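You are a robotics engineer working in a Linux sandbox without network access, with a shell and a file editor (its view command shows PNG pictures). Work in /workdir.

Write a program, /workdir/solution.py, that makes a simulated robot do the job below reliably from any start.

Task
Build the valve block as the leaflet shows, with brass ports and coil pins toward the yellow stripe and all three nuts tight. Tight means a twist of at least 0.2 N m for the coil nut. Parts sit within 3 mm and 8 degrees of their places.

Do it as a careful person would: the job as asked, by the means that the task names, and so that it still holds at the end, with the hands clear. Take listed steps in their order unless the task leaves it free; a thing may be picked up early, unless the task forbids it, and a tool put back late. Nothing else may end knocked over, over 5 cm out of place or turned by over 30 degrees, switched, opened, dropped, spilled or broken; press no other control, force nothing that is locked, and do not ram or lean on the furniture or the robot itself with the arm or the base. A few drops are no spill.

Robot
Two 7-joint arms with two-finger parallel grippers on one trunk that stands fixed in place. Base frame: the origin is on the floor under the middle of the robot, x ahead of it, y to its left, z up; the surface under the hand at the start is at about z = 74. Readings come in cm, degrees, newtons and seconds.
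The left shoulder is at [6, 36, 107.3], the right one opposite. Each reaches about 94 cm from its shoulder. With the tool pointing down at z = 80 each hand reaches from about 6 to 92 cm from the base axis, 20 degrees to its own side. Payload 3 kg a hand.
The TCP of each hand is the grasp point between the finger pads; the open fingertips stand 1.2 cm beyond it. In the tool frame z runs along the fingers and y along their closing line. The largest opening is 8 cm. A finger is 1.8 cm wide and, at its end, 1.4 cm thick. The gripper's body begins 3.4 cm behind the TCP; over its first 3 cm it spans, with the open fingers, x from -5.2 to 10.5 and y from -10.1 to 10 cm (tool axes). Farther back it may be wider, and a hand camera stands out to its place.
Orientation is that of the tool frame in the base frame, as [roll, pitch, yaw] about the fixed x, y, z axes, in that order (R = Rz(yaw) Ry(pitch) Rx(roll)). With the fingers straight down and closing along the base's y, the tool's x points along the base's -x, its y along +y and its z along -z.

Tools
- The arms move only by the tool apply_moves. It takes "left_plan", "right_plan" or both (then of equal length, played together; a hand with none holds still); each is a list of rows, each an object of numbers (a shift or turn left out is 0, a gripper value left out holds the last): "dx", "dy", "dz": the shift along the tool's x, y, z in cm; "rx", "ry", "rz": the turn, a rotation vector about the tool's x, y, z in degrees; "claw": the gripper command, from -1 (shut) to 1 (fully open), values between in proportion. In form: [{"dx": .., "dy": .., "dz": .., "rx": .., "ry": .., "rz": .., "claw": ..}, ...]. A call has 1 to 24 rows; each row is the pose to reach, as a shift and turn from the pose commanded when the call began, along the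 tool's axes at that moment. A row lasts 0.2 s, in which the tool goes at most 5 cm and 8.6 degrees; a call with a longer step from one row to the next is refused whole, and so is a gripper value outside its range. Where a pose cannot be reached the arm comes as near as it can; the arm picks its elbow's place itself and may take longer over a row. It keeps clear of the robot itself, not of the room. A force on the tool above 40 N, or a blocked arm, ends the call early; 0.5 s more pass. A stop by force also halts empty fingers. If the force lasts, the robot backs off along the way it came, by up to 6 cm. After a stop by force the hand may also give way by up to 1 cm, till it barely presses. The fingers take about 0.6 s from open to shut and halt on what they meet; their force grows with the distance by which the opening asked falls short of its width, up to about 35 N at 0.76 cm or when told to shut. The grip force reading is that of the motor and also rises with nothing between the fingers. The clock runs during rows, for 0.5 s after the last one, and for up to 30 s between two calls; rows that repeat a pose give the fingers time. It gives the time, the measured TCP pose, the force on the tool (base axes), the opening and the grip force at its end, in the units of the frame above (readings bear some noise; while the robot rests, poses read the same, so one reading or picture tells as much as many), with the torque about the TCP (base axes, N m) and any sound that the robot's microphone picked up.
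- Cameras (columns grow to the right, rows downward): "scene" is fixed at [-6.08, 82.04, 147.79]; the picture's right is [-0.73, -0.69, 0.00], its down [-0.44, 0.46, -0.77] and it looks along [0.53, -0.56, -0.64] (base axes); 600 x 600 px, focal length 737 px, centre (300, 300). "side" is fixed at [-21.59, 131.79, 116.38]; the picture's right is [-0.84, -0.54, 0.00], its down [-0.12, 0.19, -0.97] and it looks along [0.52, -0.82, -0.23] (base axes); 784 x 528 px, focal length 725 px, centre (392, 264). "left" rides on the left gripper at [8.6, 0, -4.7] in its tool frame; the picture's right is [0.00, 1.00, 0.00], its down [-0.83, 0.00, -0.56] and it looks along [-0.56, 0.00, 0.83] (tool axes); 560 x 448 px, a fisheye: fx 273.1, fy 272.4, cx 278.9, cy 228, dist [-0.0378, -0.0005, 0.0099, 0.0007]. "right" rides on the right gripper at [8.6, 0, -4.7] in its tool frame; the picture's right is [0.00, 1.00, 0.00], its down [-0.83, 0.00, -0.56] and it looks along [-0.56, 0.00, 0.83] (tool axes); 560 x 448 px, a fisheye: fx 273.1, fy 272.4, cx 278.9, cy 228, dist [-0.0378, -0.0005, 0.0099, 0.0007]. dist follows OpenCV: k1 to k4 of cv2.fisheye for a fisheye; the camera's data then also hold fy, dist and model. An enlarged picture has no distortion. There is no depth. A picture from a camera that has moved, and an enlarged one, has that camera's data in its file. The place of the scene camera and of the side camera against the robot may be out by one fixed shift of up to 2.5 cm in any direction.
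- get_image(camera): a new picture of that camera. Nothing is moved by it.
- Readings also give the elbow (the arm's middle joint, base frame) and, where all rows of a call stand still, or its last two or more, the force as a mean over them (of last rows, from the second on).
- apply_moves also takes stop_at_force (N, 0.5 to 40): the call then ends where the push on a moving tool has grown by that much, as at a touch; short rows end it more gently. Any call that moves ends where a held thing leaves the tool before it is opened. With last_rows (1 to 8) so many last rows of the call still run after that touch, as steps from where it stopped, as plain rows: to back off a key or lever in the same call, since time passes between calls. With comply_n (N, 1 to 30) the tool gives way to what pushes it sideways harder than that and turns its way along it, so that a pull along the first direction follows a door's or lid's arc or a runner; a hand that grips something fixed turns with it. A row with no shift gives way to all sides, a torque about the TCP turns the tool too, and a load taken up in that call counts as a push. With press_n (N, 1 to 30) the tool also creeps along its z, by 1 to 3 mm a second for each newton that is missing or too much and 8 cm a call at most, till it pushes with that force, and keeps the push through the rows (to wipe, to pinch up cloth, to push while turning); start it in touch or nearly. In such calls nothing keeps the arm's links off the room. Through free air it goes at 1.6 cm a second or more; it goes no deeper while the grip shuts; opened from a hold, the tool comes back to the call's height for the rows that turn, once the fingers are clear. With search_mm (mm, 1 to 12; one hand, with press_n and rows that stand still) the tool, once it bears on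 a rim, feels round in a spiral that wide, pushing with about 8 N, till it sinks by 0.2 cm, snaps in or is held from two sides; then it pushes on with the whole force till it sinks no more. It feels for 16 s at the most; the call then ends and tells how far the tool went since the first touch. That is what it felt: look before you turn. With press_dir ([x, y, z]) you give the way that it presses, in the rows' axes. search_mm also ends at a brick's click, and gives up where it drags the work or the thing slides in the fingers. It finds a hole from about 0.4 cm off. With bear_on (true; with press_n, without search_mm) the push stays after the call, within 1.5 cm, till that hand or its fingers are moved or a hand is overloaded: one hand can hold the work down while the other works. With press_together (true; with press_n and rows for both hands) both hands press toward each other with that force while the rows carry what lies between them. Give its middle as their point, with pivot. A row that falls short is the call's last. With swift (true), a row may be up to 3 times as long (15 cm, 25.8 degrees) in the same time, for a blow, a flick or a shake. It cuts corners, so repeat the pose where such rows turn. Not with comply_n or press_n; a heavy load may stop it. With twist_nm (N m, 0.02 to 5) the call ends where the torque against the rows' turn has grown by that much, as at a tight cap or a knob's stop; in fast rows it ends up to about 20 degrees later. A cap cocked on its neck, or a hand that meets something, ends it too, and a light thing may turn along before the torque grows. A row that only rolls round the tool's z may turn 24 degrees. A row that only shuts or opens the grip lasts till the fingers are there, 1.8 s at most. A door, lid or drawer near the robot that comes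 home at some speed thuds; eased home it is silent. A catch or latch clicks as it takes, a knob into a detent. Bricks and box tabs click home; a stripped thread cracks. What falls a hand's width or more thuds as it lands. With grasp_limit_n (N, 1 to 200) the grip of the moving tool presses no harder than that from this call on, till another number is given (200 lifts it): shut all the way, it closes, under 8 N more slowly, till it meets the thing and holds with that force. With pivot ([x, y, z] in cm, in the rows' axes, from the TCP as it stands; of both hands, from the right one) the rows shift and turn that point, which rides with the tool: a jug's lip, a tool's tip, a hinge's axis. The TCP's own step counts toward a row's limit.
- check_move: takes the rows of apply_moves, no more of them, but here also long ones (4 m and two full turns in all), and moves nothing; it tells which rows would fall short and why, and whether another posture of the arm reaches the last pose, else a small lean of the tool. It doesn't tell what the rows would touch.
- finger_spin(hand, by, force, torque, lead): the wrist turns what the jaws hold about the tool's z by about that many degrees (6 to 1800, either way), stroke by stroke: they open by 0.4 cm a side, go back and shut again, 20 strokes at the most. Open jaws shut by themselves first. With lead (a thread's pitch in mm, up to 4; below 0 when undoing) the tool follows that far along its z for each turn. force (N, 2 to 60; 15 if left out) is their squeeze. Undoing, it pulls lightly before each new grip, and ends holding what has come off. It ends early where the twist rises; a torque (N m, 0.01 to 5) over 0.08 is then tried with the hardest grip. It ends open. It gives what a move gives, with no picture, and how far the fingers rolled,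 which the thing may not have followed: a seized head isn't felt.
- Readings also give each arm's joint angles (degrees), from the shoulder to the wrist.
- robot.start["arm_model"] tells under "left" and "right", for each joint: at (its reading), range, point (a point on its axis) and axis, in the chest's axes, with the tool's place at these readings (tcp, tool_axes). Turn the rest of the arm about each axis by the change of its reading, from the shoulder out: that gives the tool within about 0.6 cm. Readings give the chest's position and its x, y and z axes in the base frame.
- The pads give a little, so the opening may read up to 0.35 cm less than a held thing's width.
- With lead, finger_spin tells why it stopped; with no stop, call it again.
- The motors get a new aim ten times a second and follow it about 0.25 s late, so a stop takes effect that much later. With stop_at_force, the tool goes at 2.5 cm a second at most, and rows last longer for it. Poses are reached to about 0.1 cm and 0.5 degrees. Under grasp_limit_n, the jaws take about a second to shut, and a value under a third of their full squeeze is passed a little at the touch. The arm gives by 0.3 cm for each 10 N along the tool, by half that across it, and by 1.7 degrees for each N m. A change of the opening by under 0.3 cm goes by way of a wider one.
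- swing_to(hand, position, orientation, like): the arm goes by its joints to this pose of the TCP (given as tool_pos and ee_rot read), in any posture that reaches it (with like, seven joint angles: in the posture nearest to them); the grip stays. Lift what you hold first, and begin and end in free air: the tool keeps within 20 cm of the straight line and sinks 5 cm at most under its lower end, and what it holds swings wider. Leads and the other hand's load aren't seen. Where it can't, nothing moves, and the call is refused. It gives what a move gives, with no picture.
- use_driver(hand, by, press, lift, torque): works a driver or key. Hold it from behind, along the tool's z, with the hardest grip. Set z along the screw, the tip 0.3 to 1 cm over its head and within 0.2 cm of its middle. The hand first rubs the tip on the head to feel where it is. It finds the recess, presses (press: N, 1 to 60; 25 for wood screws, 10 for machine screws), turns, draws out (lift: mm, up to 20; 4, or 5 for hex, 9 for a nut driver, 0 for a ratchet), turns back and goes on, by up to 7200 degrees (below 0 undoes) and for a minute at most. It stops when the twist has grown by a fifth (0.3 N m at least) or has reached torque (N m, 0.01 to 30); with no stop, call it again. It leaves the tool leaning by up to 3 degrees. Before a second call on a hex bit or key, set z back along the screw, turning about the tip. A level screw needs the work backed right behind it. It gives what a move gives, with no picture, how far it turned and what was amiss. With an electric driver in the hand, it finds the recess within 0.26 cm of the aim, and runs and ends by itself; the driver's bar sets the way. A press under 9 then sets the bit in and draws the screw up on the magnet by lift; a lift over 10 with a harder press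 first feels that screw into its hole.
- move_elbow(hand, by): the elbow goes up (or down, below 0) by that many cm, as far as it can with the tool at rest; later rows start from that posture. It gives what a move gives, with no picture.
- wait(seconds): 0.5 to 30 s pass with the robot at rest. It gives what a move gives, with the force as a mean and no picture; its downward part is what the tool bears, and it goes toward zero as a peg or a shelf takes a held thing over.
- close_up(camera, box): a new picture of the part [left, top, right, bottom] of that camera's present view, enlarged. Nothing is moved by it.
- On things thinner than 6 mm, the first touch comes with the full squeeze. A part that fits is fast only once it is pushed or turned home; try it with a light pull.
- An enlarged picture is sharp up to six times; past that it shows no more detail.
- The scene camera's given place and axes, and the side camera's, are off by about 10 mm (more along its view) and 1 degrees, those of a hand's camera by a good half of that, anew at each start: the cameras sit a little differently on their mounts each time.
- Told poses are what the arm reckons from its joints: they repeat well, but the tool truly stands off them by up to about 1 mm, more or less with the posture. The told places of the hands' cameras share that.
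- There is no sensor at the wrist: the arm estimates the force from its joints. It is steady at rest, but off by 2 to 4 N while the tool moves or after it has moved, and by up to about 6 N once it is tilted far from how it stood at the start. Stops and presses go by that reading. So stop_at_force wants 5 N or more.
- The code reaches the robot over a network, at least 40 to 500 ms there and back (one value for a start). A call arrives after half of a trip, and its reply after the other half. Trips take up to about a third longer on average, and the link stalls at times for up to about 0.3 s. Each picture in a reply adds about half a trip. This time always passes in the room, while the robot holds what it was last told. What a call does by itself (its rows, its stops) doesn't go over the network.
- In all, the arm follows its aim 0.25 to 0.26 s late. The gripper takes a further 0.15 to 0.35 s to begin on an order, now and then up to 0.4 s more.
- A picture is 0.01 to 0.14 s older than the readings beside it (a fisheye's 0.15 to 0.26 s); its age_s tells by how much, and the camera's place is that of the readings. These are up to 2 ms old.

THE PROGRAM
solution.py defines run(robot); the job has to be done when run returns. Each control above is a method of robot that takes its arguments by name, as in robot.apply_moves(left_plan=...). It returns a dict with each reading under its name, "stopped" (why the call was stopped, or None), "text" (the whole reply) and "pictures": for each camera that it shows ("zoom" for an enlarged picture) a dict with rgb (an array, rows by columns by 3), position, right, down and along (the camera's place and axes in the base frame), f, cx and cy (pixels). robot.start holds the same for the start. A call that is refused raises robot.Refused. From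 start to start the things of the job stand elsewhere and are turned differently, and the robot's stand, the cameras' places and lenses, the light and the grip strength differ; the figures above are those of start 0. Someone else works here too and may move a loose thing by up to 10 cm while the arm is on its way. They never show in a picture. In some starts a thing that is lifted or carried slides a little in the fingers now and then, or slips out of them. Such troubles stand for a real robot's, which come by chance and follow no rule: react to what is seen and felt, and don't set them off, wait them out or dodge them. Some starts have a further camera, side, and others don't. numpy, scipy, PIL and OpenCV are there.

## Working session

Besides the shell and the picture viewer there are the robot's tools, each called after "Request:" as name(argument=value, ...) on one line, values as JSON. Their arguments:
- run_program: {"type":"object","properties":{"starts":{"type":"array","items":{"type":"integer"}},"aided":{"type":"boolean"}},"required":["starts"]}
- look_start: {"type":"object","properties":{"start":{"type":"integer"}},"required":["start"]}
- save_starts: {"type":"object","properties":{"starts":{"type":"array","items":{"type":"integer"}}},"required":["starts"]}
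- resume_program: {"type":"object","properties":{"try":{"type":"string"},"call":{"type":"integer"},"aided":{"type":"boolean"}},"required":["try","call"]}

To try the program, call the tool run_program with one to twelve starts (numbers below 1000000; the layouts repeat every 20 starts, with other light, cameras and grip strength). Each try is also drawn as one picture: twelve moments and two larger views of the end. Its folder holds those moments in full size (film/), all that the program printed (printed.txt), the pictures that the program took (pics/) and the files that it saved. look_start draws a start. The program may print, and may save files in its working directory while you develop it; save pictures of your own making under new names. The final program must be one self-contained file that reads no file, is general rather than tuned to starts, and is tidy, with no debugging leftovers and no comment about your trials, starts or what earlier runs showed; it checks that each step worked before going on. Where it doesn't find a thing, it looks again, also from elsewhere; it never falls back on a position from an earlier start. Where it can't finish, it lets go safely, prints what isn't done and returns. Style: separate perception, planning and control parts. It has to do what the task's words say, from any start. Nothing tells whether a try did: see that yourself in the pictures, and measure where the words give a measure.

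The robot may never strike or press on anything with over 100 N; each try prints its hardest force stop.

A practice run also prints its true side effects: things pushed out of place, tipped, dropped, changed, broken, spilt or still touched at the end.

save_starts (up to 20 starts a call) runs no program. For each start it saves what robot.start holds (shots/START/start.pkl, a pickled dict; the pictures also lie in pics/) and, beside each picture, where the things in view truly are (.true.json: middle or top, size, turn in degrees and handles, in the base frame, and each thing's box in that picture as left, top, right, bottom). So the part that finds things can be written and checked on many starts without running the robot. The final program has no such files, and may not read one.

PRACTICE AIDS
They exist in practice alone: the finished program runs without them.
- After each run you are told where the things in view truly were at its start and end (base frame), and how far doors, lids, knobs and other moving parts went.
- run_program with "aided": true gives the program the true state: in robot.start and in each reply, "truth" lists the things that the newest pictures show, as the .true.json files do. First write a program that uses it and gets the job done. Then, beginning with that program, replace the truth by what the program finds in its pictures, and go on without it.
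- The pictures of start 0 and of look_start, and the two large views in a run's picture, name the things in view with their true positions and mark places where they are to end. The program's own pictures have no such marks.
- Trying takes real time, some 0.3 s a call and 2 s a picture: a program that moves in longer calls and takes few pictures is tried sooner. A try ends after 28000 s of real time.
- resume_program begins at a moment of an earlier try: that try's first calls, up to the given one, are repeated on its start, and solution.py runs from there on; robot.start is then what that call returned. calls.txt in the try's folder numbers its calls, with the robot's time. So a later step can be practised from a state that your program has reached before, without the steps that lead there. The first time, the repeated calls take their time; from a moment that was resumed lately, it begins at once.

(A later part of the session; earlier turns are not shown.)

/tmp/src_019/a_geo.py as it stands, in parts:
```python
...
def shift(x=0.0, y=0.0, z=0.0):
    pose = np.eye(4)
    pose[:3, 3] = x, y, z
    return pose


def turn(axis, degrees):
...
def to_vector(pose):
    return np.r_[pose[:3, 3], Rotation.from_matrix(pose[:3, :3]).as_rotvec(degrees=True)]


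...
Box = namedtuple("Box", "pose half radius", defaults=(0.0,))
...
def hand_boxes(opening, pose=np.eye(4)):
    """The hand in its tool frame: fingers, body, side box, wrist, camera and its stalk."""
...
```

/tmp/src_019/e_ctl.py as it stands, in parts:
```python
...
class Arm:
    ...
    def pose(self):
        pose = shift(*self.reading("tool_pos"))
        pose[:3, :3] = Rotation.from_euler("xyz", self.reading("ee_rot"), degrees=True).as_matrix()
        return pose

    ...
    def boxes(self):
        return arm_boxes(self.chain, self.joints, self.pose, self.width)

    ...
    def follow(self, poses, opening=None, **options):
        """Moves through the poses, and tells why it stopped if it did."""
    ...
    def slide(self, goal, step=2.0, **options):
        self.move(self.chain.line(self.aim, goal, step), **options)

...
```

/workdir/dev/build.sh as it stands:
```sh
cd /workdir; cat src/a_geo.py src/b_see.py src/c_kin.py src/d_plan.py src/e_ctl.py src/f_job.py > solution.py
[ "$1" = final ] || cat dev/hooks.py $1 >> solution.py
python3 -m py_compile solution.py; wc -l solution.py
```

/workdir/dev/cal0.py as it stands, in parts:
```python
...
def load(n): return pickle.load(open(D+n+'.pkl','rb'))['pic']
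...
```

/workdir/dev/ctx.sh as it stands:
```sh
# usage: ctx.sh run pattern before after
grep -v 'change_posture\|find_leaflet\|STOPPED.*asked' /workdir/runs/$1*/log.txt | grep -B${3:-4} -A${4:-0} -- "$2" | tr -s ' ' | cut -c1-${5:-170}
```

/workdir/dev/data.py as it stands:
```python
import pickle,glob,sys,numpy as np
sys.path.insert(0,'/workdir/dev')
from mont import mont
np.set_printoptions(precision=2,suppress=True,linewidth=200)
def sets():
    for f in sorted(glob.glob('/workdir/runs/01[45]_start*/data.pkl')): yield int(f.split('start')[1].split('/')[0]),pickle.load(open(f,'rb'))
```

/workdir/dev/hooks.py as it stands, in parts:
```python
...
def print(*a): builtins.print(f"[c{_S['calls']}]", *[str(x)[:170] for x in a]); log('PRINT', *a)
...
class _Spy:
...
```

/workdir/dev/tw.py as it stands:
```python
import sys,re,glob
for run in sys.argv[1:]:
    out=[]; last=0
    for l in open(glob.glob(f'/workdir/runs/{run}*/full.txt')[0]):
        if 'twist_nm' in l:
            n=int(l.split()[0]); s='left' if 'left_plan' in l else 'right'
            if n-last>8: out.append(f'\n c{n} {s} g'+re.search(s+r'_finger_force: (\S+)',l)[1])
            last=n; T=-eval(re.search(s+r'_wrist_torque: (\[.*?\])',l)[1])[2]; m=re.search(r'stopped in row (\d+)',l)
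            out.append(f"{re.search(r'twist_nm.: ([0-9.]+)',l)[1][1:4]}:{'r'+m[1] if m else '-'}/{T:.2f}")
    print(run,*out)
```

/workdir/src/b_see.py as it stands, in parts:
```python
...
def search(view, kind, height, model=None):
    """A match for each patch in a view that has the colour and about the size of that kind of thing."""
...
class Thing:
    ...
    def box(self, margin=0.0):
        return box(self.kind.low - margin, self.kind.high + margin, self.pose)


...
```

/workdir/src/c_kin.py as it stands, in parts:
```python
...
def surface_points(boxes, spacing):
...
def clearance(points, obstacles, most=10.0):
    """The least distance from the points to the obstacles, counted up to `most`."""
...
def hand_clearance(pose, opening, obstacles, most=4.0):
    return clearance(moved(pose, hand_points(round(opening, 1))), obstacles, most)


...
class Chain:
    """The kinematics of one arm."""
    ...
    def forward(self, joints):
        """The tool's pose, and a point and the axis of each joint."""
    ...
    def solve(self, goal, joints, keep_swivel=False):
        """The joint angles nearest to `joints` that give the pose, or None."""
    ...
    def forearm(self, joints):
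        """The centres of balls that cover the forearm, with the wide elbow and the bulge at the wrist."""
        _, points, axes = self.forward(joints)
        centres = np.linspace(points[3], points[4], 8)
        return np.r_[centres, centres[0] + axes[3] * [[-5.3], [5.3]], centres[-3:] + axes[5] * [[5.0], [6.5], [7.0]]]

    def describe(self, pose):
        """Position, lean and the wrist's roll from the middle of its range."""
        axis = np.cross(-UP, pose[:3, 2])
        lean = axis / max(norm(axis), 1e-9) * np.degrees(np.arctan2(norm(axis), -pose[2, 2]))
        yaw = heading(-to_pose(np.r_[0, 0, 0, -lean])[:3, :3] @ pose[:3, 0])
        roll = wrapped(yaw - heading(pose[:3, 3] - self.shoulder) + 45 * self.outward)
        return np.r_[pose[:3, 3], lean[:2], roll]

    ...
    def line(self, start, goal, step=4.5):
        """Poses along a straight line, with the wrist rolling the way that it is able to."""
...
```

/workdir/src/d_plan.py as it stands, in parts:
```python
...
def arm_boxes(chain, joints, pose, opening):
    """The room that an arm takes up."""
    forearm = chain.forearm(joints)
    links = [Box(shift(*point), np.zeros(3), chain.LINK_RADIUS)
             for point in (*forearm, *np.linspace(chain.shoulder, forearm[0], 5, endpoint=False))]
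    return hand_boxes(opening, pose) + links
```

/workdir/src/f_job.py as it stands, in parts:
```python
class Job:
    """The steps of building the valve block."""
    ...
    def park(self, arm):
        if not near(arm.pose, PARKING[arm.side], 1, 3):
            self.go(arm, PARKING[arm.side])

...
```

```bash
cd /workdir; python3 dev/tw.py 020_start33 020_start40 020_start42 020_start44 020_start48 020_start50 020_start58 | cut -c1-420; grep -n "STOPPED" runs/020_start44/log.txt | grep -v asked | cut -c1-330; for s in 33 48 50 58; do grep -h "out of reach" runs/020_start$s/full.txt | sed 's/ | left_ft_force.*left_joint/ left_joint/; s/ | right_ft_force.*right_joint a/ right_joint a/' | cut -c1-760; done
```

```text
020_start33 
 c433 right g22.8 .27:-/-0.01 .27:-/-0.07 .27:-/0.02 .27:-/-0.05 .27:-/-0.03 .27:r16/0.04 .27:r9/0.08 .7:-/0.02 .7:-/-0.20 .7:-/-0.14 
 c522 right g23.1 .27:-/0.10 .27:-/-0.11 .27:-/0.05 .27:-/-0.01 .27:-/-0.10 .27:r16/0.26 .27:r10/-0.06 .7:-/-0.16 .7:-/-0.13 .7:-/-0.27 
 c620 left g23.5 .27:-/-0.00 .27:-/0.07 .27:-/-0.06 .27:-/0.04 .27:-/-0.01 .27:r16/-0.04 .27:r8/-0.07 .7:-/0.05 .7:-/-0.04
020_start40 
 c429 left g43.9 .27:-/0.27 .27:-/0.35 .27:-/-0.00 .27:-/0.43 .27:-/-0.20 .27:r10/0.19 .27:r4/0.29 .7:-/-0.37 .7:-/-0.24 
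 c487 left g43.6 .27:-/0.23 .27:-/0.04 .27:-/0.08 .27:-/0.13 .27:-/0.23 .27:-/-0.09 .27:r6/0.33 .27:r6/0.33 .7:-/-0.05 .7:-/-0.24 .7:-/-0.10 
 c553 left g44.0 .27:-/0.20 .27:-/0.08 .27:-/0.15 .27:-/0.04 .27:-/0.17 .27:-/0.02 .27:r4/0.40 .27:r5/0.38 .7:-/0.03 .7:-/0.03 .7:-/-0.03
020_start42 
 c549 right g29.1 .27:-/-0.06 .27:-/-0.14 .27:-/0.02 .27:-/0.08 .27:-/0.02 .27:-/-0.06 .27:r8/-0.25 .27:-/-0.01 .27:r11/-0.09 .27:-/-0.11 .27:r3/0.03 .27:r3/0.16 .7:-/-0.21 .7:-/-0.11 .7:-/-0.16 .7:-/-0.23 
 c632 left g28.7 .27:-/0.06 .27:-/0.14 .27:-/-0.03 .27:-/-0.10 .27:-/0.02 .27:r20/0.10 .27:r4/-0.02 .7:-/-0.39 .7:-/-0.21 .7:-/-0.40 
 c690 left g28.5 .27:-/0.08 .27:-/-0.10 .27:r9/-0.13 .27:-/0.04 .27:-/-0.05 .27:r15/-0.28 .27:r8/0.11 .7:-/-0.39 .7:-/-0.39
020_start44 
 c454 right g36.0 .27:r12/-0.07 .27:-/-0.09 .27:-/0.05 .27:-/-0.04 .27:-/0.20 .27:-/-0.12 .27:r5/0.02 .27:r4/0.18 .7:-/-0.36 .7:-/-0.28 .7:-/-0.27 
 c515 left g36.1 .27:-/-0.17 .27:-/-0.06 .27:-/-0.16 .27:-/-0.16 .27:-/-0.22 .27:-/-0.20 .27:r16/-0.02 .27:r4/-0.07 .7:-/-0.24 .7:-/-0.22 .7:-/-0.05 
 c581 left g35.5 .27:-/-0.16 .27:-/-0.28 .27:-/-0.00 .27:-/-0.03 .27:-/-0.05 .27:r12/-0.05 .27:r4/-0.01 .7:-/-0.50 .7:-/-0.46 .7:-/-0.46
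020_start48 
 c457 left g33.7 .27:-/-0.12 .27:-/0.14 .27:-/-0.04 .27:-/-0.07 .27:-/-0.17 .27:r9/0.16 .27:r3/0.10 .7:-/-0.05 .7:-/-0.23 
 c583 right g34.3 .27:-/0.02 .27:-/-0.02 .27:-/-0.11 .27:-/-0.11 .27:-/-0.11 .27:r11/0.06 .27:r4/0.06 .7:-/-0.41 .7:-/-0.44 
 c642 left g33.9 .27:-/0.03 .27:-/-0.11 .27:-/0.01 .27:-/-0.05 .27:-/0.02 .27:r8/0.06 .27:r4/-0.06 .7:-/-0.13 .7:-/-0.27
020_start50 
 c424 left g41.1 .27:-/0.04 .27:-/0.15 .27:-/-0.05 .27:-/0.01 .27:-/0.02 .27:r8/0.17 .27:r5/0.28 .7:-/-0.24 .7:-/-0.18 
 c529 left g40.9 .27:-/-0.07 .27:-/0.04 .27:-/0.01 .27:-/-0.04 .27:-/-0.08 .27:r8/0.22 .27:r3/0.18 .7:-/-0.02 .7:-/-0.31 
 c593 right g40.8 .27:-/-0.09 .27:-/-0.10 .27:-/-0.02 .27:-/-0.04 .27:-/0.05 .27:r9/0.02 .27:r3/0.07 .7:-/-0.24 .7:-/-0.20
020_start58 
 c400 right g32.3 .27:-/-0.07 .27:-/0.02 .27:-/0.14 .27:-/0.03 .27:-/-0.01 .27:-/0.11 .27:r11/0.22 .27:r5/0.10 .7:-/0.12 .7:-/0.17 .7:-/0.27 
 c470 left g32.0 .27:-/-0.00 .27:-/-0.11 .27:-/-0.16 .27:-/0.06 .27:-/0.06 .27:r19/-0.01 .27:r5/0.16 .7:-/-0.15 .7:-/0.12 .7:-/0.03 
 c568 left g31.8 .27:-/-0.04 .27:-/-0.12 .27:-/-0.12 .27:-/0.02 .27:-/-0.09 .27:r11/0.11 .27:r4/-0.00 .7:-/-0.20 .7:-/-0.34
65:[244s c114 p27] STOPPED stopped in row 11 (left hand): the force on the tool passed its limit at 40 N (the readings are from after the stop); the commande [18.1, 19.6, 4.9, 155.0, 2.5, 11.2, -162.2] [20.7, -12.6, -11.5, 128.7, 0.2, 78.4, 9.6] [7.5, -37.2, 139.9]
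169 move_elbow {'hand': 'left', 'by': 30} clock: 372.0 | left_tool_pos: [37.91, 62.04, 108.02] | left_ee_rot: [-179.8, -11.9, 179.9] left_joint angles: [-35.3, -18.1, -0.8, 135.1, -7.4, 72.9, -33.4] | left_elbow: [4.31, 34.9, 139.88] | left hand out of reach, approached as far as the arm can: row 1 | right_tool_pos: [56.29, -21.26, 82.19] | right_ee_rot: [-179.8, 0.0, -109.3] right_joint angles: [9.2, 21.6, 6.6, 132.4, -5.8, 26.1, -50.2] | right_elbow: [24.8, -31.98, 133.71]
172 move_elbow {'hand': 'right', 'by': 30} clock: 375.9 | left_tool_pos: [37.91, 62.05, 108.02] | left_ee_rot: [-179.8, -11.9, 179.9] left_joint angles: [-35.3, -18.1, -0.8, 135.1, -7.4, 72.9, -33.4] | left_elbow: [4.31, 34.9, 139.88] | right_tool_pos: [56.25, -21.25, 87.97] | right_ee_rot: [-179.8, 0.0, -109.3] right_joint angles: [8.1, 13.7, 8.1, 132.9, -3.7, 33.4, -51.6] | right_elbow: [21.09, -32.7, 136.08] | right hand out of reach, approached as far as the arm can: row 1
483 apply_moves {'right_plan': (14, {'dx': -18.1302, 'dy': 36.6727, 'dz': 16.4147, 'rx': 10.2474, 'ry': -12.5838, 'rz': -77.8365})} clock: 1048.3 | left_tool_pos: [66.75, 16.99, 76.91] | left_ee_rot: [-167.0, 21.4, 95.8] left_joint angles: [10.6, 44.8, 2.3, 98.7, 31.2, 47.4, -97.8] | left_elbow: [33.59, 30.49, 123.9] | right_tool_pos: [60.84, 6.54, 88.62] | right_ee_rot: [179.5, -0.5, -103.8] right_joint angles: [31.3, 38.0, 7.8, 91.4, -5.9, 51.7, -35.0] | right_elbow: [27.49, -21.59, 127.2] | right hand out of reach, approached as far as the arm can: row 12 (row 12: the arm would meet the other arm; short by 1.4 cm and 2.0 degrees) | right joints allow a turn about the tool's z of: [40.0, -10.0]
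489 move_elbow {'hand': 'left', 'by': 30} clock: 1060.6 | left_tool_pos: [67.7, 17.98, 88.36] | left_ee_rot: [-167.0, 21.4, 95.8] left_joint angles: [9.4, 33.4, 1.6, 99.4, 27.5, 57.6, -92.9] | left_elbow: [29.91, 31.81, 129.2] | left hand out of reach, approached as far as the arm can: row 1 | right_tool_pos: [47.95, -29.11, 107.75] | right_ee_rot: [179.7, -14.6, 180.0] right_joint angles: [13.2, -12.7, -4.7, 129.4, 1.5, 77.6, 8.3] | right_elbow: [7.2, -36.4, 139.9]
490 move_elbow {'hand': 'right', 'by': 30} clock: 1061.6 | left_tool_pos: [67.7, 17.98, 88.37] | left_ee_rot: [-167.0, 21.4, 95.8] left_joint angles: [9.4, 33.4, 1.6, 99.4, 27.5, 57.6, -92.9] | left_elbow: [29.91, 31.81, 129.2] | right_tool_pos: [47.95, -29.11, 107.75] | right_ee_rot: [179.7, -14.6, 180.0] right_joint angles: [13.2, -12.7, -4.7, 129.4, 1.5, 77.6, 8.3] | right_elbow: [7.2, -36.4, 139.9] | right hand out of reach, approached as far as the arm can: row 1
583 move_elbow {'hand': 'left', 'by': 30} clock: 1283.7 | left_tool_pos: [37.97, 62.01, 108.04] | left_ee_rot: [-179.9, -12.0, 180.0] left_joint angles: [-22.8, -18.5, -12.3, 134.9, -10.9, 73.5, -30.0] | left_elbow: [3.09, 36.71, 139.81] | left hand out of reach, approached as far as the arm can: row 1 | right_tool_pos: [61.4, 1.92, 89.37] | right_ee_rot: [179.9, 29.9, -88.0] right_joint angles: [28.0, 29.9, 3.4, 107.8, 44.7, 35.8, -96.7] | right_elbow: [26.01, -24.81, 130.59]
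584 move_elbow {'hand': 'right', 'by': 30} clock: 1284.7 | left_tool_pos: [37.97, 62.01, 108.04] | left_ee_rot: [-179.9, -12.0, 180.0] left_joint angles: [-22.8, -18.5, -12.3, 134.9, -10.9, 73.5, -30.0] | left_elbow: [3.09, 36.71, 139.81] | right_tool_pos: [61.4, 1.92, 89.37] | right_ee_rot: [179.9, 29.9, -88.0] right_joint angles: [28.0, 29.9, 3.4, 107.8, 44.7, 35.8, -96.7] | right_elbow: [26.01, -24.81, 130.59] | right hand out of reach, approached as far as the arm can: row 1
139 move_elbow {'hand': 'left', 'by': 30} clock: 286.3 | left_tool_pos: [65.67, 40.3, 87.95] | left_ee_rot: [-179.6, -0.1, -169.1] left_joint angles: [-4.3, 23.6, 0.1, 116.8, 0.6, 39.7, 6.3] | left_elbow: [26.11, 37.49, 133.02] | left hand out of reach, approached as far as the arm can: row 1 | right_tool_pos: [48.01, -29.0, 108.02] | right_ee_rot: [179.9, -15.1, 180.0] right_joint angles: [11.7, -12.3, -3.1, 128.7, 1.7, 78.5, 8.2] | right_elbow: [7.41, -36.2, 139.9]
140 move_elbow {'hand': 'right', 'by': 30} clock: 287.2 | left_tool_pos: [65.67, 40.3, 87.95] | left_ee_rot: [-179.6, -0.1, -169.1] left_joint angles: [-4.3, 23.6, 0.1, 116.8, 0.6, 39.7, 6.3] | left_elbow: [26.11, 37.49, 133.02] | right_tool_pos: [48.01, -29.0, 108.02] | right_ee_rot: [179.9, -15.1, 180.0] right_joint angles: [11.7, -12.3, -3.1, 128.7, 1.7, 78.5, 8.2] | right_elbow: [7.41, -36.2, 139.9] | right hand out of reach, approached as far as the arm can: row 1
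509 apply_moves {'right_plan': (18, {'dx': -16.5441, 'dy': 36.3155, 'dz': 16.8106, 'rx': 14.2471, 'ry': -10.1763, 'rz': -108.2175})} clock: 1031.4 | left_tool_pos: [55.05, 15.47, 76.89] | left_ee_rot: [-173.2, 24.0, 102.1] left_joint angles: [13.7, 30.7, 7.2, 127.6, 55.1, 25.0, -110.8] | left_elbow: [28.31, 29.51, 130.3] | right_tool_pos: [59.2, 6.06, 88.72] | right_ee_rot: [179.3, 0.2, -74.9] right_joint angles: [30.4, 35.2, 9.0, 96.2, -6.2, 49.7, -63.2] | right_elbow: [26.8, -22.29, 128.4] | right hand out of reach, approached as far as the arm can: row 16 (row 16: the arm would meet the other arm; short by 1.6 cm and 4.0 degrees) | right joints allow a turn about the tool's z of: [0.0, -50.0]
515 move_elbow {'hand': 'left', 'by': 30} clock: 1043.5 | left_tool_pos: [54.46, 16.78, 88.32] | left_ee_rot: [-173.2, 24.0, 102.1] left_joint angles: [14.3, 12.8, 3.6, 134.3, 43.8, 35.0, -98.5] | left_elbow: [20.41, 31.79, 136.27] | left hand out of reach, approached as far as the arm can: row 1 | right_tool_pos: [48.05, -29.12, 108.0] | right_ee_rot: [-179.9, -14.7, -179.6] right_joint angles: [13.7, -12.5, -5.0, 128.9, 1.1, 78.1, 8.3] | right_elbow: [7.3, -36.41, 139.91]
516 move_elbow {'hand': 'right', 'by': 30} clock: 1044.4 | left_tool_pos: [54.46, 16.78, 88.33] | left_ee_rot: [-173.2, 24.0, 102.1] left_joint angles: [14.3, 12.8, 3.6, 134.3, 43.8, 35.0, -98.5] | left_elbow: [20.41, 31.79, 136.27] | right_tool_pos: [48.05, -29.12, 108.0] | right_ee_rot: [-179.9, -14.7, -179.6] right_joint angles: [13.7, -12.5, -5.0, 128.9, 1.1, 78.1, 8.3] | right_elbow: [7.3, -36.41, 139.91] | right hand out of reach, approached as far as the arm can: row 1
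544 apply_moves {'right_plan': (17, {'dx': -16.5584, 'dy': 36.3378, 'dz': 16.7887, 'rx': 13.2682, 'ry': -10.8541, 'rz': -100.7823})} clock: 1099.5 | left_tool_pos: [53.95, 15.33, 77.28] | left_ee_rot: [-153.8, 24.0, 106.2] left_joint angles: [11.7, 33.6, 3.8, 120.0, 43.2, 48.2, -99.9] | left_elbow: [29.69, 30.5, 128.99] | right_tool_pos: [59.39, 6.7, 88.31] | right_ee_rot: [179.9, -0.1, -79.6] right_joint angles: [33.6, 36.1, 5.9, 95.0, -4.7, 49.2, -59.0] | right_elbow: [26.6, -21.31, 128.01] | right hand out of reach, approached as far as the arm can: row 15 (row 15: the arm would meet the other arm; short by 0.7 cm and 2.0 degrees) | right joints allow a turn about the tool's z of: [30.0, -20.0]
550 move_elbow {'hand': 'left', 'by': 30} clock: 1111.4 | left_tool_pos: [53.31, 16.62, 88.63] | left_ee_rot: [-153.8, 24.0, 106.2] left_joint angles: [10.4, 17.7, 2.7, 125.0, 38.2, 57.8, -93.0] | left_elbow: [23.1, 32.39, 134.9] | left hand out of reach, approached as far as the arm can: row 1 | right_tool_pos: [47.9, -29.0, 108.01] | right_ee_rot: [179.9, -14.9, 179.6] right_joint angles: [17.0, -12.7, -8.0, 129.0, 0.8, 78.3, 9.5] | right_elbow: [7.29, -36.8, 139.91]
551 move_elbow {'hand': 'right', 'by': 30} clock: 1112.3 | left_tool_pos: [53.31, 16.62, 88.63] | left_ee_rot: [-153.8, 24.0, 106.2] left_joint angles: [10.4, 17.7, 2.7, 125.0, 38.2, 57.8, -93.0] | left_elbow: [23.1, 32.39, 134.9] | right_tool_pos: [47.9, -29.0, 108.01] | right_ee_rot: [179.9, -14.9, 179.6] right_joint angles: [17.0, -12.7, -8.0, 129.0, 0.8, 78.3, 9.5] | right_elbow: [7.29, -36.8, 139.91] | right hand out of reach, approached as far as the arm can: row 1
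484 move_elbow {'hand': 'left', 'by': 30} clock: 1046.8 | left_tool_pos: [38.0, 61.99, 107.99] | left_ee_rot: [179.9, -11.8, 179.9] left_joint angles: [-33.8, -18.2, -2.1, 135.3, -7.9, 72.6, -32.8] | left_elbow: [4.11, 35.1, 139.91] | left hand out of reach, approached as far as the arm can: row 1 | right_tool_pos: [29.45, -6.37, 88.4] | right_ee_rot: [-161.6, 17.6, -161.6] right_joint angles: [53.4, -5.5, 3.7, 157.8, -46.4, 35.4, 81.8] | right_elbow: [8.6, -31.51, 139.51] | head pan, tilt: [-5.7, 55.2]
485 move_elbow {'hand': 'right', 'by': 30} clock: 1047.8 | left_tool_pos: [38.0, 61.99, 107.99] | left_ee_rot: [179.9, -11.8, 179.9] left_joint angles: [-33.8, -18.2, -2.1, 135.3, -7.9, 72.6, -32.8] | left_elbow: [4.11, 35.1, 139.91] | right_tool_pos: [29.45, -6.37, 88.41] | right_ee_rot: [-161.6, 17.6, -161.6] right_joint angles: [53.4, -5.5, 3.7, 157.8, -46.4, 35.4, 81.8] | right_elbow: [8.6, -31.51, 139.51] | right hand out of reach, approached as far as the arm can: row 1 | head pan, tilt: [-5.7, 55.2]
533 move_elbow {'hand': 'left', 'by': 30} clock: 1198.5 | left_tool_pos: [37.99, 61.98, 107.97] | left_ee_rot: [180.0, -11.9, -179.9] left_joint angles: [-34.8, -18.1, -1.1, 135.2, -7.7, 72.8, -32.9] | left_elbow: [4.32, 35.0, 139.89] | left hand out of reach, approached as far as the arm can: row 1 | right_tool_pos: [44.6, 3.98, 89.31] | right_ee_rot: [-180.0, 30.0, -167.7] right_joint angles: [43.5, 13.9, -0.2, 134.2, -69.8, 15.9, 96.7] | right_elbow: [17.29, -25.31, 136.02]
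534 move_elbow {'hand': 'right', 'by': 30} clock: 1199.6 | left_tool_pos: [37.99, 61.98, 107.97] | left_ee_rot: [180.0, -11.9, -179.9] left_joint angles: [-34.8, -18.1, -1.1, 135.2, -7.7, 72.8, -32.9] | left_elbow: [4.32, 35.0, 139.89] | right_tool_pos: [44.6, 3.98, 89.31] | right_ee_rot: [-180.0, 30.0, -167.7] right_joint angles: [43.5, 13.9, -0.2, 134.2, -69.8, 15.9, 96.7] | right_elbow: [17.29, -25.31, 136.02] | right hand out of reach, approached as far as the arm can: row 1
```

```bash
cd /workdir && sh dev/ctx.sh 020_start44 "passed its limit" 6 6 200; for s in 33 50 58; do grep -B3 "found no way" runs/020_start$s/log.txt | head -4 | cut -c1-200; done; cd dev; cat > t_arms.py <<'E'
from lib import *
import re,glob
for f in sorted(glob.glob('/workdir/runs/02*/full.txt')):
    n=int(re.search(r'start(\d+)',f)[1]); st=pickle.load(open(f'/workdir/shots/{n%20}/start.pkl','rb')); C={h:Chain(st,h) for h in ('left','right')}; ok=[]
    for l in open(f):
        met='meet the other' in l
        if not (met or 'twist_nm' in l): continue
        g=lambda k:np.array(eval(re.search(k+r': ([^|]*)',l)[1])); S={}
        for h in C:
            p=shift(*g(h+'_tool_pos')); p[:3,:3]=Rotation.from_euler('xyz',g(h+'_ee_rot'),degrees=True).as_matrix(); S[h]=(g(h+'_joint angles'),p,float(g(h+'_width')))
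        P={h:[surface_points([b],1) for b in hand_boxes(S[h][2],S[h][1])]+[b[None] for b in C[h].forearm(S[h][0])] for h in C}; B=arm_boxes(C['left'],*S['left'])
        D=sorted((round(float(clearance(p,[b],30))-5.8*(i>=12),1),i,j) for i,p in enumerate(P['right']) for j,b in enumerate(B))
        if met: print(n,'MET',D[:4])
        else: ok.append(D[0])
    print(n,'ok',sorted(set(ok))[:4])
E
python3 t_arms.py
```

```text
[218s c104 p26] fit seal plate 1 -> None 
[218s c104 p26] transfer seal plate 2 -> (seal plate@[ 39.91 42.88 75.4 -0. -0. -92.4 ], (1.91, left, 270, -6, 0, 4.40), [ 43. 20.96 74. -0. -0. -92.4 ]) 
[230s c108 p27] fit_edges -> agree 0.98 [ 39.8 43.16 75.37 -0. -0. -90.32] 
[230s c108 p27] fit_edges -> agree 0.32 [ 38.89 43.09 74. -0. -0. -91.01] 
[234s c110 p27] lower left [ 36.6 43.18 76.52 -179.74 0.51 9.42] -> 0.00 at [36.57 43.15 76.5 ] 0.0 F [-2.2 0.7 1.1] T 0.25 w 4.44 g 0.0
[236s c111 p27] take seal plate@[ 39.8 43.16 75.37 -0. -0. -90.32] (1.91, left, 270, -6, 0, 4.40) -> None 
[244s c114 p27] STOPPED stopped in row 11 (left hand): the force on the tool passed its limit at 40 N (the readings are from after the stop); the commande [18.1, 19.6, 4.9, 155.0, 2.5, 11.2, -162.2] [
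[244s c114 p27] lower left [ 39.78 21.09 75.15 -179.59 3.76 9.41] 0.30 -> 0.24 at [39.75 21.13 75.39] -2.5 F [-3.1 0.5 0.7] T 0.26 w 2.69 g 36.0
[248s c116 p27] set_down left [ 43. 20.96 74. -0. -0. -92.4 ] -> None 
[248s c116 p27] transfer seal plate 2 -> (seal plate@[ 43. 20.96 74. -0. -0. -92.4 ], (0.97, left, 270, 0, 0, 4.40), None) 
[250s c118 p28] fit_edges -> agree 0.89 [ 43.08 20.99 73.97 -0. -0. -92.37] 
[255s c120 p28] lower left [ 39.88 21.13 75.3 -179.96 3.72 0. ] -> 0.00 at [39.93 21.1 75.35] -2.4 F [-1.6 1. 1.9] T 0.24 w 4.37 g 0.1
[256s c121 p28] take seal plate@[ 43.08 20.99 73.97 -0. -0. -92.37] (0.97, left, 270, 0, 0, 4.40) -> None 
[1249s c567 p96] hold_and_turn  right 73 70 [   7.78   -5.19    3.24 -151.72    0.     33.83] 0.0 1 -> None 
[1258s c570 p96] change_posture left [-35.96 -18.04  -0.05 135.16  -7.36  72.77 -33.22] -> None [-34.  -18.3  -1.8 135.4  -7.9  72.7 -32.7]
[1264s c573 p96] change_posture right [ 30.52  29.09   0.56 107.86  46.09  36.84 -97.18] -> None [ 27.9  29.1   3.5 108.   44.2  36.1 -96. ]
[1274s c578 p96] change_posture RAISED Refused('it found no way there; nothing moved')
[1004s c465 p80] change_posture left [-35.94 -18.06  -0.05 135.19  -7.36  72.75 -33.2 ] -> None [-33.7 -18.5  -2.3 135.5  -8.3  72.9 -32.5]
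[1008s c468 p80] hold_and_turn  left -144 80 [   5.88    0.78    9.93  -31.29 -116.78  -18.07] 4.800000000000001 0 -> None 
[1016s c471 p80] change_posture right [ 57.43  -6.77  -0.35 158.02 -45.71  36.17  80.56] -> None [ 55.5  -6.8   1.9 158.  -45.5  36.4  80.8]
[1031s c477 p80] change_posture RAISED Refused('it found no way there; nothing moved')
[1161s c516 p81] change_posture left [-35.94 -18.1   -0.05 135.2   -7.37  72.78 -33.22] -> None [-36.7 -18.3   0.4 135.5  -7.2  72.5 -33.6]
[1169s c520 p81] hold_and_turn  left -172 55 [ -8.98   4.89   2.91   0.   155.61  -8.93] 0.0 1 -> None 
[1173s c522 p81] change_posture right [ 44.35  12.86  -0.92 134.67 -67.8   16.06  94.77] -> None [ 46.5  12.9  -2.7 134.7 -65.8  16.2  93.2]
[1185s c527 p81] change_posture RAISED Refused('it found no way there; nothing moved')
33 MET [(5.8, 8, 19), (6.4, 9, 19), (6.6, 8, 9), (6.6, 9, 18)]
33 ok [(1.8, 6, 6), (1.9, 6, 6), (2.2, 7, 8), (2.3, 7, 8)]
40 ok [(2.1, 10, 6), (2.2, 7, 6), (2.2, 10, 6), (2.3, 7, 6)]
42 ok [(1.4, 7, 10), (1.5, 7, 10), (1.9, 6, 6), (1.9, 7, 7)]
43 ok []
44 ok [(1.7, 7, 7), (1.8, 7, 7), (1.9, 7, 7), (2.0, 7, 6)]
48 MET [(6.2, 24, 18), (6.4, 8, 9), (6.4, 9, 19), (6.6, 8, 19)]
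48 MET [(5.8, 8, 9), (5.9, 8, 8), (6.4, 8, 19), (6.7, 3, 8)]
48 ok [(1.9, 10, 7), (2.0, 10, 7), (2.1, 6, 6), (2.2, 6, 6)]
50 ok [(1.8, 10, 7), (1.9, 10, 7), (2.0, 10, 7), (2.4, 9, 6)]
58 ok [(1.4, 6, 6), (1.5, 6, 6), (1.6, 6, 6), (1.7, 7, 6)]
```

```bash
cd /workdir/dev; cat > t_arms.py <<'E'
from lib import *
import re,glob
from scipy.spatial.distance import cdist
OK=[]
for f in sorted(glob.glob('/workdir/runs/0[12][09]*/full.txt')):
    n=int(re.search(r'start(\d+)',f)[1]); st=pickle.load(open(f'/workdir/shots/{n%20}/start.pkl','rb')); C={h:Chain(st,h) for h in ('left','right')}
    for l in open(f):
        met='meet the other' in l
        if 'left_joint' not in l: continue
        g=lambda k:np.array(eval(re.search(k+r': ([^|]*)',l)[1])); S={}
        if norm(g('left_tool_pos')-g('right_tool_pos'))>30: continue
        for h in C:
            p,pts,ax=C[h].forward(g(h+'_joint angles')); top=p[:3,3]-p[:3,2]*21; el=pts[3]; w=pts[4]
            S[h]=[np.linspace(el,w,30),np.linspace(w,top,9),np.linspace(top,p[:3,3]-p[:3,2]*10.3,11),np.linspace(w,p[:3,3],22),p[None,:3,3]]
        D=np.array([[cdist(a,b).min() for b in S['left']] for a in S['right']])
        if met: print(n,'MET\n',D.round(1), re.search('right joints allow[^|]*',l)[0][-16:])
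        else: OK.append(np.minimum(D,D.T))
print(np.min(OK,0).round(1)); print(pts,p[:3,3],top)
E
python3 t_arms.py
```

```text
35 MET
 [[28.  29.5 27.7 24.2 24.9]
 [24.  25.  22.  17.8 18.5]
 [24.  25.  22.  17.8 18.4]
 [28.  29.5 27.7 23.3 23.3]
 [44.1 44.1 36.2 27.2 27.2]] : [0.0, -130.0]

33 MET
 [[24.9 26.6 32.  26.6 38.3]
 [19.7 20.5 24.7 20.5 34.7]
 [17.  17.  20.  16.6 25. ]
 [19.  19.  16.5 14.1 16.8]
 [19.4 19.4 16.5 14.1 16.8]] : [40.0, -10.0]

48 MET
 [[23.5 23.6 27.9 23.6 36.1]
 [21.6 21.6 23.3 21.6 34.5]
 [18.  17.8 18.4 17.3 24.5]
 [18.5 18.5 14.6 13.7 15.8]
 [20.1 19.6 14.6 13.7 15.8]] f: [0.0, -50.0]

48 MET
 [[24.3 24.7 29.4 24.7 34.9]
 [20.7 20.7 23.8 20.7 33.7]
 [17.6 17.5 18.2 16.7 23.7]
 [19.1 19.  13.9 13.3 15.1]
 [20.2 19.4 13.9 13.3 15.1]] : [30.0, -20.0]

[[15.  15.  14.3 13.8 18.4]
 [15.  15.  14.3 13.6 14.1]
 [14.3 14.3 15.3 13.1 13.5]
 [13.8 13.6 13.1 10.4 10.4]
 [18.4 14.1 13.5 10.4 11. ]]
[[  6.02 -35.99 107.29]
 [  6.02 -35.99 107.29]
 [ 13.52 -23.3  135.24]
 [ 17.21 -17.   131.4 ]
 [ 29.59   4.22 100.76]
 [ 29.59   4.22 100.76]
 [ 36.2    6.88  88.88]] [44.44  4.24 83.87] [27.14  9.78 94.39]
```

```bash
cd /workdir/dev; cat > t_arms.py <<'E'
from lib import *
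import re,glob
OK={}
def parts(C,q,p,w):
    hb=hand_boxes(w,p); f=C.forearm(q); ball=lambda c:Box(shift(*c),np.zeros(3),5.8)
    return dict(hand=hb[:7]+[box((-3.1,-10.4,-10.3),(3.1,10.4,-6.5),p)],side=[hb[8]],cam=hb[10:],wrist=[hb[9]],hp=[box((-2,0,-16),(2,10,-11),p)],hm=[box((-2,-10,-16),(2,0,-11),p)],w5=[ball(f[7])],fore=[ball(c) for c in f[:7]],bulge=[ball(c) for c in f[-3:]])
def d(A,B): return min(clearance(surface_points([a],1.5) if a.half.any() else a.pose[None,:3,3],B,40)-a.radius for a in A)
for f in sorted(glob.glob('/workdir/runs/0[12][09]*/full.txt')):
    n=int(re.search(r'start(\d+)',f)[1]); st=pickle.load(open(f'/workdir/shots/{n%20}/start.pkl','rb')); C={h:Chain(st,h) for h in ('left','right')}; seen=set()
    for l in open(f):
        met='meet the other' in l
        if 'left_joint' not in l: continue
        g=lambda k:np.array(eval(re.search(k+r': ([^|]*)',l)[1])); S={}
        key=tuple((np.r_[g('left_joint angles'),g('right_joint angles')]/6).round())
        if norm(g('left_tool_pos')-g('right_tool_pos'))>30 or (key in seen and not met): continue
        seen.add(key)
        for h in C: q=g(h+'_joint angles'); S[h]=parts(C[h],q,C[h].forward(q)[0],float(g(h+'_width')))
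        D={(a,b):round(float(d(A,B)),1) for a,A in S['right'].items() for b,B in S['left'].items()}
        if met: OK.setdefault('met',[]).append((n,D))
        else:
            for k,v in D.items(): k=tuple(sorted(k)); OK[k]=min(OK.get(k,99),v)
for n,D in OK['met']: print(n,[(k,v,OK[tuple(sorted(k))]) for k,v in sorted(D.items(),key=lambda kv:kv[1]-OK[tuple(sorted(kv[0]))])[:5]])
print({'-'.join(k):v for k,v in OK.items() if k!='met'})
E
python3 t_arms.py; grep -h "twist_nm" ../runs/020_start{33,48,58,44}/full.txt | grep -o "joints allow[^|]*" | sort | uniq -c | sort -rn | head -20
```

```text
35 [(('wrist', 'wrist'), 7.6, 4.1), (('wrist', 'cam'), 6.6, 2.4), (('wrist', 'w5'), 9.1, 3.7), (('wrist', 'hm'), 9.2, 3.3), (('hm', 'cam'), 8.8, 2.9)]
33 [(('side', 'fore'), 7.2, 6.9), (('bulge', 'bulge'), 13.2, 11.4), (('side', 'w5'), 5.8, 3.3), (('bulge', 'fore'), 8.6, 6.1), (('hand', 'fore'), 8.1, 5.4)]
48 [(('bulge', 'fore'), 6.2, 6.1), (('bulge', 'bulge'), 11.7, 11.4), (('bulge', 'w5'), 7.3, 5.9), (('wrist', 'w5'), 6.4, 3.7), (('side', 'fore'), 10.0, 6.9)]
48 [(('bulge', 'bulge'), 12.3, 11.4), (('bulge', 'fore'), 7.6, 6.1), (('side', 'fore'), 9.3, 6.9), (('side', 'wrist'), 5.8, 3.3), (('side', 'w5'), 6.4, 3.3)]
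{'hand-hand': 1.6, 'hand-side': 1.5, 'cam-hand': 1.3, 'hand-wrist': 0.6, 'hand-hp': 4.2, 'hand-hm': 3.1, 'hand-w5': 2.4, 'fore-hand': 5.4, 'bulge-hand': 5.2, 'side-side': 2.5, 'cam-side': 2.2, 'side-wrist': 3.3, 'hp-side': 4.7, 'hm-side': 4.7, 'side-w5': 3.3, 'fore-side': 6.9, 'bulge-side': 5.3, 'cam-cam': 9.4, 'cam-wrist': 2.4, 'cam-hp': 3.3, 'cam-hm': 2.9, 'cam-w5': 3.3, 'cam-fore': 6.5, 'bulge-cam': 6.7, 'wrist-wrist': 4.1, 'hp-wrist': 4.6, 'hm-wrist': 3.3, 'w5-wrist': 3.7, 'fore-wrist': 2.0, 'bulge-wrist': 2.5, 'hp-hp': 7.1, 'hm-hp': 5.8, 'hp-w5': 2.9, 'fore-hp': 3.9, 'bulge-hp': 4.4, 'hm-hm': 7.8, 'hm-w5': 5.4, 'fore-hm': 4.3, 'bulge-hm': 3.5, 'w5-w5': 3.4, 'fore-w5': 4.0, 'bulge-w5': 5.9, 'fore-fore': 4.2, 'bulge-fore': 6.1, 'bulge-bulge': 11.4}
      9 joints allow a turn about the tool's z of: [110.0, -290.0]
      8 joints allow a turn about the tool's z of: [140.0, -270.0] 
      7 joints allow a turn about the tool's z of: [60.0, -330.0]
      7 joints allow a turn about the tool's z of: [40.0, -340.0]
      7 joints allow a turn about the tool's z of: [200.0, -200.0]
      7 joints allow a turn about the tool's z of: [200.0, -180.0]
      7 joints allow a turn about the tool's z of: [140.0, -260.0]
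      6 joints allow a turn about the tool's z of: [80.0, -70.0]
      5 joints allow a turn about the tool's z of: [140.0, -80.0]
      5 joints allow a turn about the tool's z of: [130.0, -110.0] 
      5 joints allow a turn about the tool's z of: [120.0, -220.0]
      5 joints allow a turn about the tool's z of: [120.0, -210.0] 
      3 joints allow a turn about the tool's z of: [140.0, -70.0]
      3 joints allow a turn about the tool's z of: [130.0, -220.0]
      3 joints allow a turn about the tool's z of: [130.0, -210.0] 
      3 joints allow a turn about the tool's z of: [130.0, -100.0] 
      2 joints allow a turn about the tool's z of: [80.0, -80.0]
      2 joints allow a turn about the tool's z of: [200.0, -200.0] 
      2 joints allow a turn about the tool's z of: [170.0, -230.0] 
      1 joints allow a turn about the tool's z of: [90.0, -290.0] 
```

```bash
cd /workdir; cat > dev/x3.py <<'E'
def run(robot):
    robot=_Spy(robot); j=Job(robot); L,R=j.arms; import re
    def P(p,e):
        T=shift(*p); T[:3,:3]=Rotation.from_euler('xyz',e,degrees=True).as_matrix(); return T
    off=np.array([-4,0,16]); rng=np.random.default_rng(0); out=[]
    j.park(R)
    for lp,rp in ((P([55.05,15.47,76.89]+off,[-173.2,24,102.1]),P([59.2,6.06,88.72]+off,[179.3,.2,-74.9])),):
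        L.slide(lp,4.5); R.slide(shift(0,-14,0)@rp,4.5)
        for step in (4.5,1.0):
            R.follow(R.chain.line(R.aim,shift(0,3.5,0)@rp,step)); builtins.print(step,R.pose[:3,3]-off,[l for l in R.readings['text'].split('\n') if 'reach' in l], hand_clearance(R.pose,R.width,L.boxes(),20), R.joints, L.joints)
            if step==1: robot.close_up(camera='scene',box=[150,50,500,400]); robot.close_up(camera='side',box=[250,50,600,350])
            R.slide(shift(0,-14,0)@rp,4.5)
        for k in range(150):
            goal=shift(*(rng.uniform(-1,1,3)*(14,4,6)+(-3,12,2)))@rp@turn('z',rng.uniform(-150,90))
            mid=shift(0,-24,0)@goal; poses=[mid]+[shift(0,-24+2*i,0)@goal for i in range(1,13)]
            rows=[dict(zip(("dx","dy","dz","rx","ry","rz"),to_vector(inv(R.aim)@p).round(4).tolist())) for p in poses]
            t=robot.check_move(right_plan=rows)['text']; out.append((poses,t))
            if k<2: builtins.print(t[:700])
    pickle.dump(dict(out=out,q=R.joints,aim=R.aim,lq=L.joints,lp=L.pose,w=L.width),open('probe.pkl','wb'))
E
sh dev/build.sh dev/x3.py
```

```text
1901 solution.py
```

Request:
run_program(starts=[48], aided=true)

```text
start 48: the program ran to its end; ended at 32 s after 159 calls; force stops 0; side effects: none; picture: runs/021_start48/film.png
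truly, at the start (base frame, cm): valve manifold middle [59.4, 8.6, 78.5], turned 161.0 degrees; seal plate middle [46.7, 46.0, 75.6], turned -122.0 degrees; valve body middle [65.7, 39.9, 75.2], turned 101.0 degrees; solenoid coil middle [57.7, -10.7, 75.4], turned -26.0 degrees; seal plate middle [43.4, 40.7, 75.6], turned -122.0 degrees; valve body middle [59.9, 32.4, 75.2], turned 80.0 degrees; solenoid coil middle [63.8, -24.9, 75.4], turned -80.0 degrees; seal plate middle [40.1, 35.5, 75.6], turned -122.0 degrees; valve body middle [59.6, 48.1, 75.2], turned 98.0 degrees; solenoid coil middle [68.0, -1.9, 75.4], turned 155.0 degrees; coil nut middle [56.5, 21.0, 74.7], turned 57.0 degrees; coil nut middle [39.0, 9.7, 74.7], turned 35.0 degrees; coil nut middle [51.5, -14.3, 74.7], turned -114.0 degrees; leaflet middle [90.4, 16.2, 87.3], turned -98.0 degrees; seal rest middle [43.4, 40.7, 74.7], turned -122.0 degrees
truly, at the end (base frame, cm): valve manifold middle [59.4, 8.6, 78.5], turned 161.0 degrees; seal plate middle [46.7, 46.0, 75.6], turned -122.0 degrees; valve body middle [65.7, 39.9, 75.2], turned 101.0 degrees; solenoid coil middle [57.7, -10.7, 75.4], turned -26.0 degrees; seal plate middle [43.4, 40.7, 75.6], turned -122.0 degrees; valve body middle [59.9, 32.4, 75.2], turned 80.0 degrees; solenoid coil middle [63.8, -24.9, 75.4], turned -80.0 degrees; seal plate middle [40.1, 35.5, 75.6], turned -122.0 degrees; valve body middle [59.6, 48.1, 75.2], turned 98.0 degrees; solenoid coil middle [68.0, -1.9, 75.4], turned 155.0 degrees; coil nut middle [56.5, 21.0, 74.7], turned 57.0 degrees; coil nut middle [39.0, 9.7, 74.7], turned 35.0 degrees; coil nut middle [51.5, -14.3, 74.7], turned -114.0 degrees; seal rest middle [43.4, 40.7, 74.7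], turned -122.0 degrees; leaflet middle [90.4, 16.2, 87.3], turned -98.0 degrees
4.5 [59.3   9.47 88.75] [] 3.3909357352039544 [ 28.7  23.7  16.6  90.5  -6.6  67.3 -58.5] [  4.2   2.9  16.  140.2  40.4  36.9 -92.1]
1.0 [59.22  9.52 88.71] [] 3.344500062320704 [ 27.8  23.8  17.8  90.5  -7.2  67.3 -58.2] [  4.2   2.9  16.  140.2  40.4  36.9 -92.1]
right hand would fall short: row 9, 10, 11, 12, 13 (row 9: the arm would meet the other arm; short by 1.5 cm and 0.0 degrees; no clear posture reaches the last pose from here; it does with the tool turned by [27.0, 13.0, 0.0] degrees about the base axes)
right hand would fall short: row 11, 12, 13 (row 11: the arm would meet the other arm; short by 1.5 cm and 0.0 degrees; no clear posture reaches the last pose from here)
```

```bash
cd /workdir/dev; cat > t_arms2.py <<'E'
from lib import *
import re
from scipy.spatial.distance import cdist
exec('def parts'+open('t_arms.py').read().split('def parts')[1].split('for f in sorted')[0])
D=pickle.load(open('/workdir/runs/021_start48/probe.pkl','rb')); st=pickle.load(open('/workdir/shots/8/start.pkl','rb')); C={h:Chain(st,h) for h in ('left','right')}
L=parts(C['left'],D['lq'],D['lp'],D['w']); rows=[]
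for poses,t in D['out']:
    m=re.search(r'\(row (\d+): the arm would meet the other arm; short by (\S+) cm',t)
    if not m or int(m[1])<2: continue
    p=shift(0,-float(m[2]),0)@poses[int(m[1])-1]; q=D['q']
    for x in C['right'].line(D['aim'],poses[0])+poses[:int(m[1])-1]+[p]: q=C['right'].solve(x,q)
    R=parts(C['right'],q,p,8.)
    dd=sorted((round(float(d(A,B)),1),a,b) for a,A in R.items() for b,B in L.items())
    rows.append((dd[0][0],[f'{v} {a}-{b}' for v,a,b in dd[:4]],C['right'].describe(p)[[0,1,2,5]].round()))
rows.sort(key=lambda r:-r[0]); print(len(rows),[r[0] for r in rows])
for r in rows[:22]: print(*r[1:])
E
python3 t_arms2.py
```

```text
129 [7.5, 7.4, 7.2, 7.0, 7.0, 6.9, 6.8, 6.8, 6.8, 6.8, 6.8, 6.8, 6.7, 6.7, 6.7, 6.5, 6.5, 6.5, 6.5, 6.4, 6.3, 6.2, 6.2, 6.2, 6.1, 6.1, 6.1, 6.1, 6.0, 5.9, 5.8, 5.8, 5.8, 5.8, 5.7, 5.6, 5.6, 5.6, 5.6, 5.5, 5.5, 5.4, 5.3, 5.2, 5.2, 5.1, 5.1, 5.1, 5.0, 5.0, 4.9, 4.9, 4.7, 4.7, 4.6, 4.6, 4.6, 4.5, 4.4, 4.2, 4.1, 4.0, 3.9, 3.9, 3.7, 3.7, 3.6, 3.6, 3.6, 3.4, 3.2, 3.1, 2.5, 2.5, 2.2, 2.2, 2.0, 1.9, 1.8, 1.6, 1.2, 1.2, 1.2, 1.1, 1.0, 1.0, 0.9, 0.9, 0.7, 0.7, 0.7, 0.6, 0.3, 0.0, 0.0, 0.0, 0.0, 0.0, 0.0, 0.0, 0.0, 0.0, 0.0, 0.0, 0.0, 0.0, 0.0, 0.0, 0.0, 0.0, 0.0, 0.0, 0.0, 0.0, 0.0, 0.0, 0.0, 0.0, 0.0, 0.0, 0.0, 0.0, 0.0, 0.0, 0.0, 0.0, 0.0, 0.0, 0.0]
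['7.5 side-w5', '8.7 hand-wrist', '9.3 side-wrist', '9.4 hand-side'] [ 48.   5. 112.  31.]
['7.4 side-w5', '7.4 side-wrist', '7.9 hand-wrist', '9.0 hand-side'] [ 53.   8. 113.  30.]
['7.2 side-w5', '8.2 side-fore', '9.6 wrist-fore', '9.8 hand-fore'] [ 43.   5. 112. -10.]
['7.0 hand-w5', '7.7 hand-wrist', '9.7 hp-w5', '9.8 hand-fore'] [ 52.   1. 110. -51.]
['7.0 hand-w5', '7.5 hand-wrist', '8.9 hm-w5', '9.0 hand-fore'] [ 47.  -0. 109. 105.]
['6.9 hand-w5', '8.0 side-fore', '8.1 side-w5', '8.6 hand-wrist'] [ 38.   5. 112.  17.]
['6.8 hand-w5', '8.7 hand-fore', '9.6 hand-wrist', '10.1 hm-w5'] [ 45.  -0. 111. 114.]
['6.8 hand-w5', '7.4 hand-wrist', '9.4 hand-side', '9.8 hand-fore'] [ 54.   2. 111. 136.]
['6.8 hand-w5', '8.4 hand-wrist', '8.6 cam-wrist', '9.0 hand-fore'] [ 54.   4. 112. 153.]
['6.8 hand-w5', '8.3 hand-wrist', '9.1 cam-wrist', '9.1 hand-fore'] [ 54.   3. 112. 150.]
['6.8 hand-w5', '9.0 hand-wrist', '9.1 hand-fore', '10.4 hm-w5'] [ 48.   0. 112. 122.]
['6.8 side-w5', '8.6 side-wrist', '8.6 wrist-w5', '8.8 hand-w5'] [ 45.   4. 108. -10.]
['6.7 hand-w5', '8.6 hand-fore', '9.3 hand-wrist', '10.3 hm-w5'] [ 49.   1. 112. 133.]
['6.7 hand-w5', '7.0 hand-wrist', '9.0 hand-side', '9.4 hm-w5'] [ 53.   2. 110. 130.]
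['6.7 hand-w5', '8.1 hand-fore', '9.0 hand-wrist', '10.2 hm-w5'] [ 41.   1. 112.  50.]
['6.5 hand-w5', '7.7 hand-wrist', '8.9 hp-w5', '9.3 hand-fore'] [ 50.   1. 109. -54.]
['6.5 cam-w5', '8.6 cam-fore', '9.1 cam-hand', '9.4 cam-hm'] [ 39.  -0. 108. 156.]
['6.5 hand-wrist', '6.8 hand-w5', '7.9 hand-side', '8.1 hp-w5'] [ 49.   0. 107. -64.]
['6.5 hand-w5', '7.8 hand-wrist', '8.7 hand-fore', '8.7 hand-side'] [ 57.   7. 112. -10.]
['6.4 side-wrist', '6.6 hand-w5', '7.5 hand-wrist', '8.3 hand-side'] [ 58.  10. 112.   7.]
['6.3 hand-w5', '7.2 hand-wrist', '8.9 hand-fore', '9.4 hm-w5'] [ 43.   2. 110.  49.]
['6.2 hand-w5', '8.4 hand-wrist', '8.6 hand-fore', '8.6 hm-w5'] [ 47.   0. 109. 122.]
```

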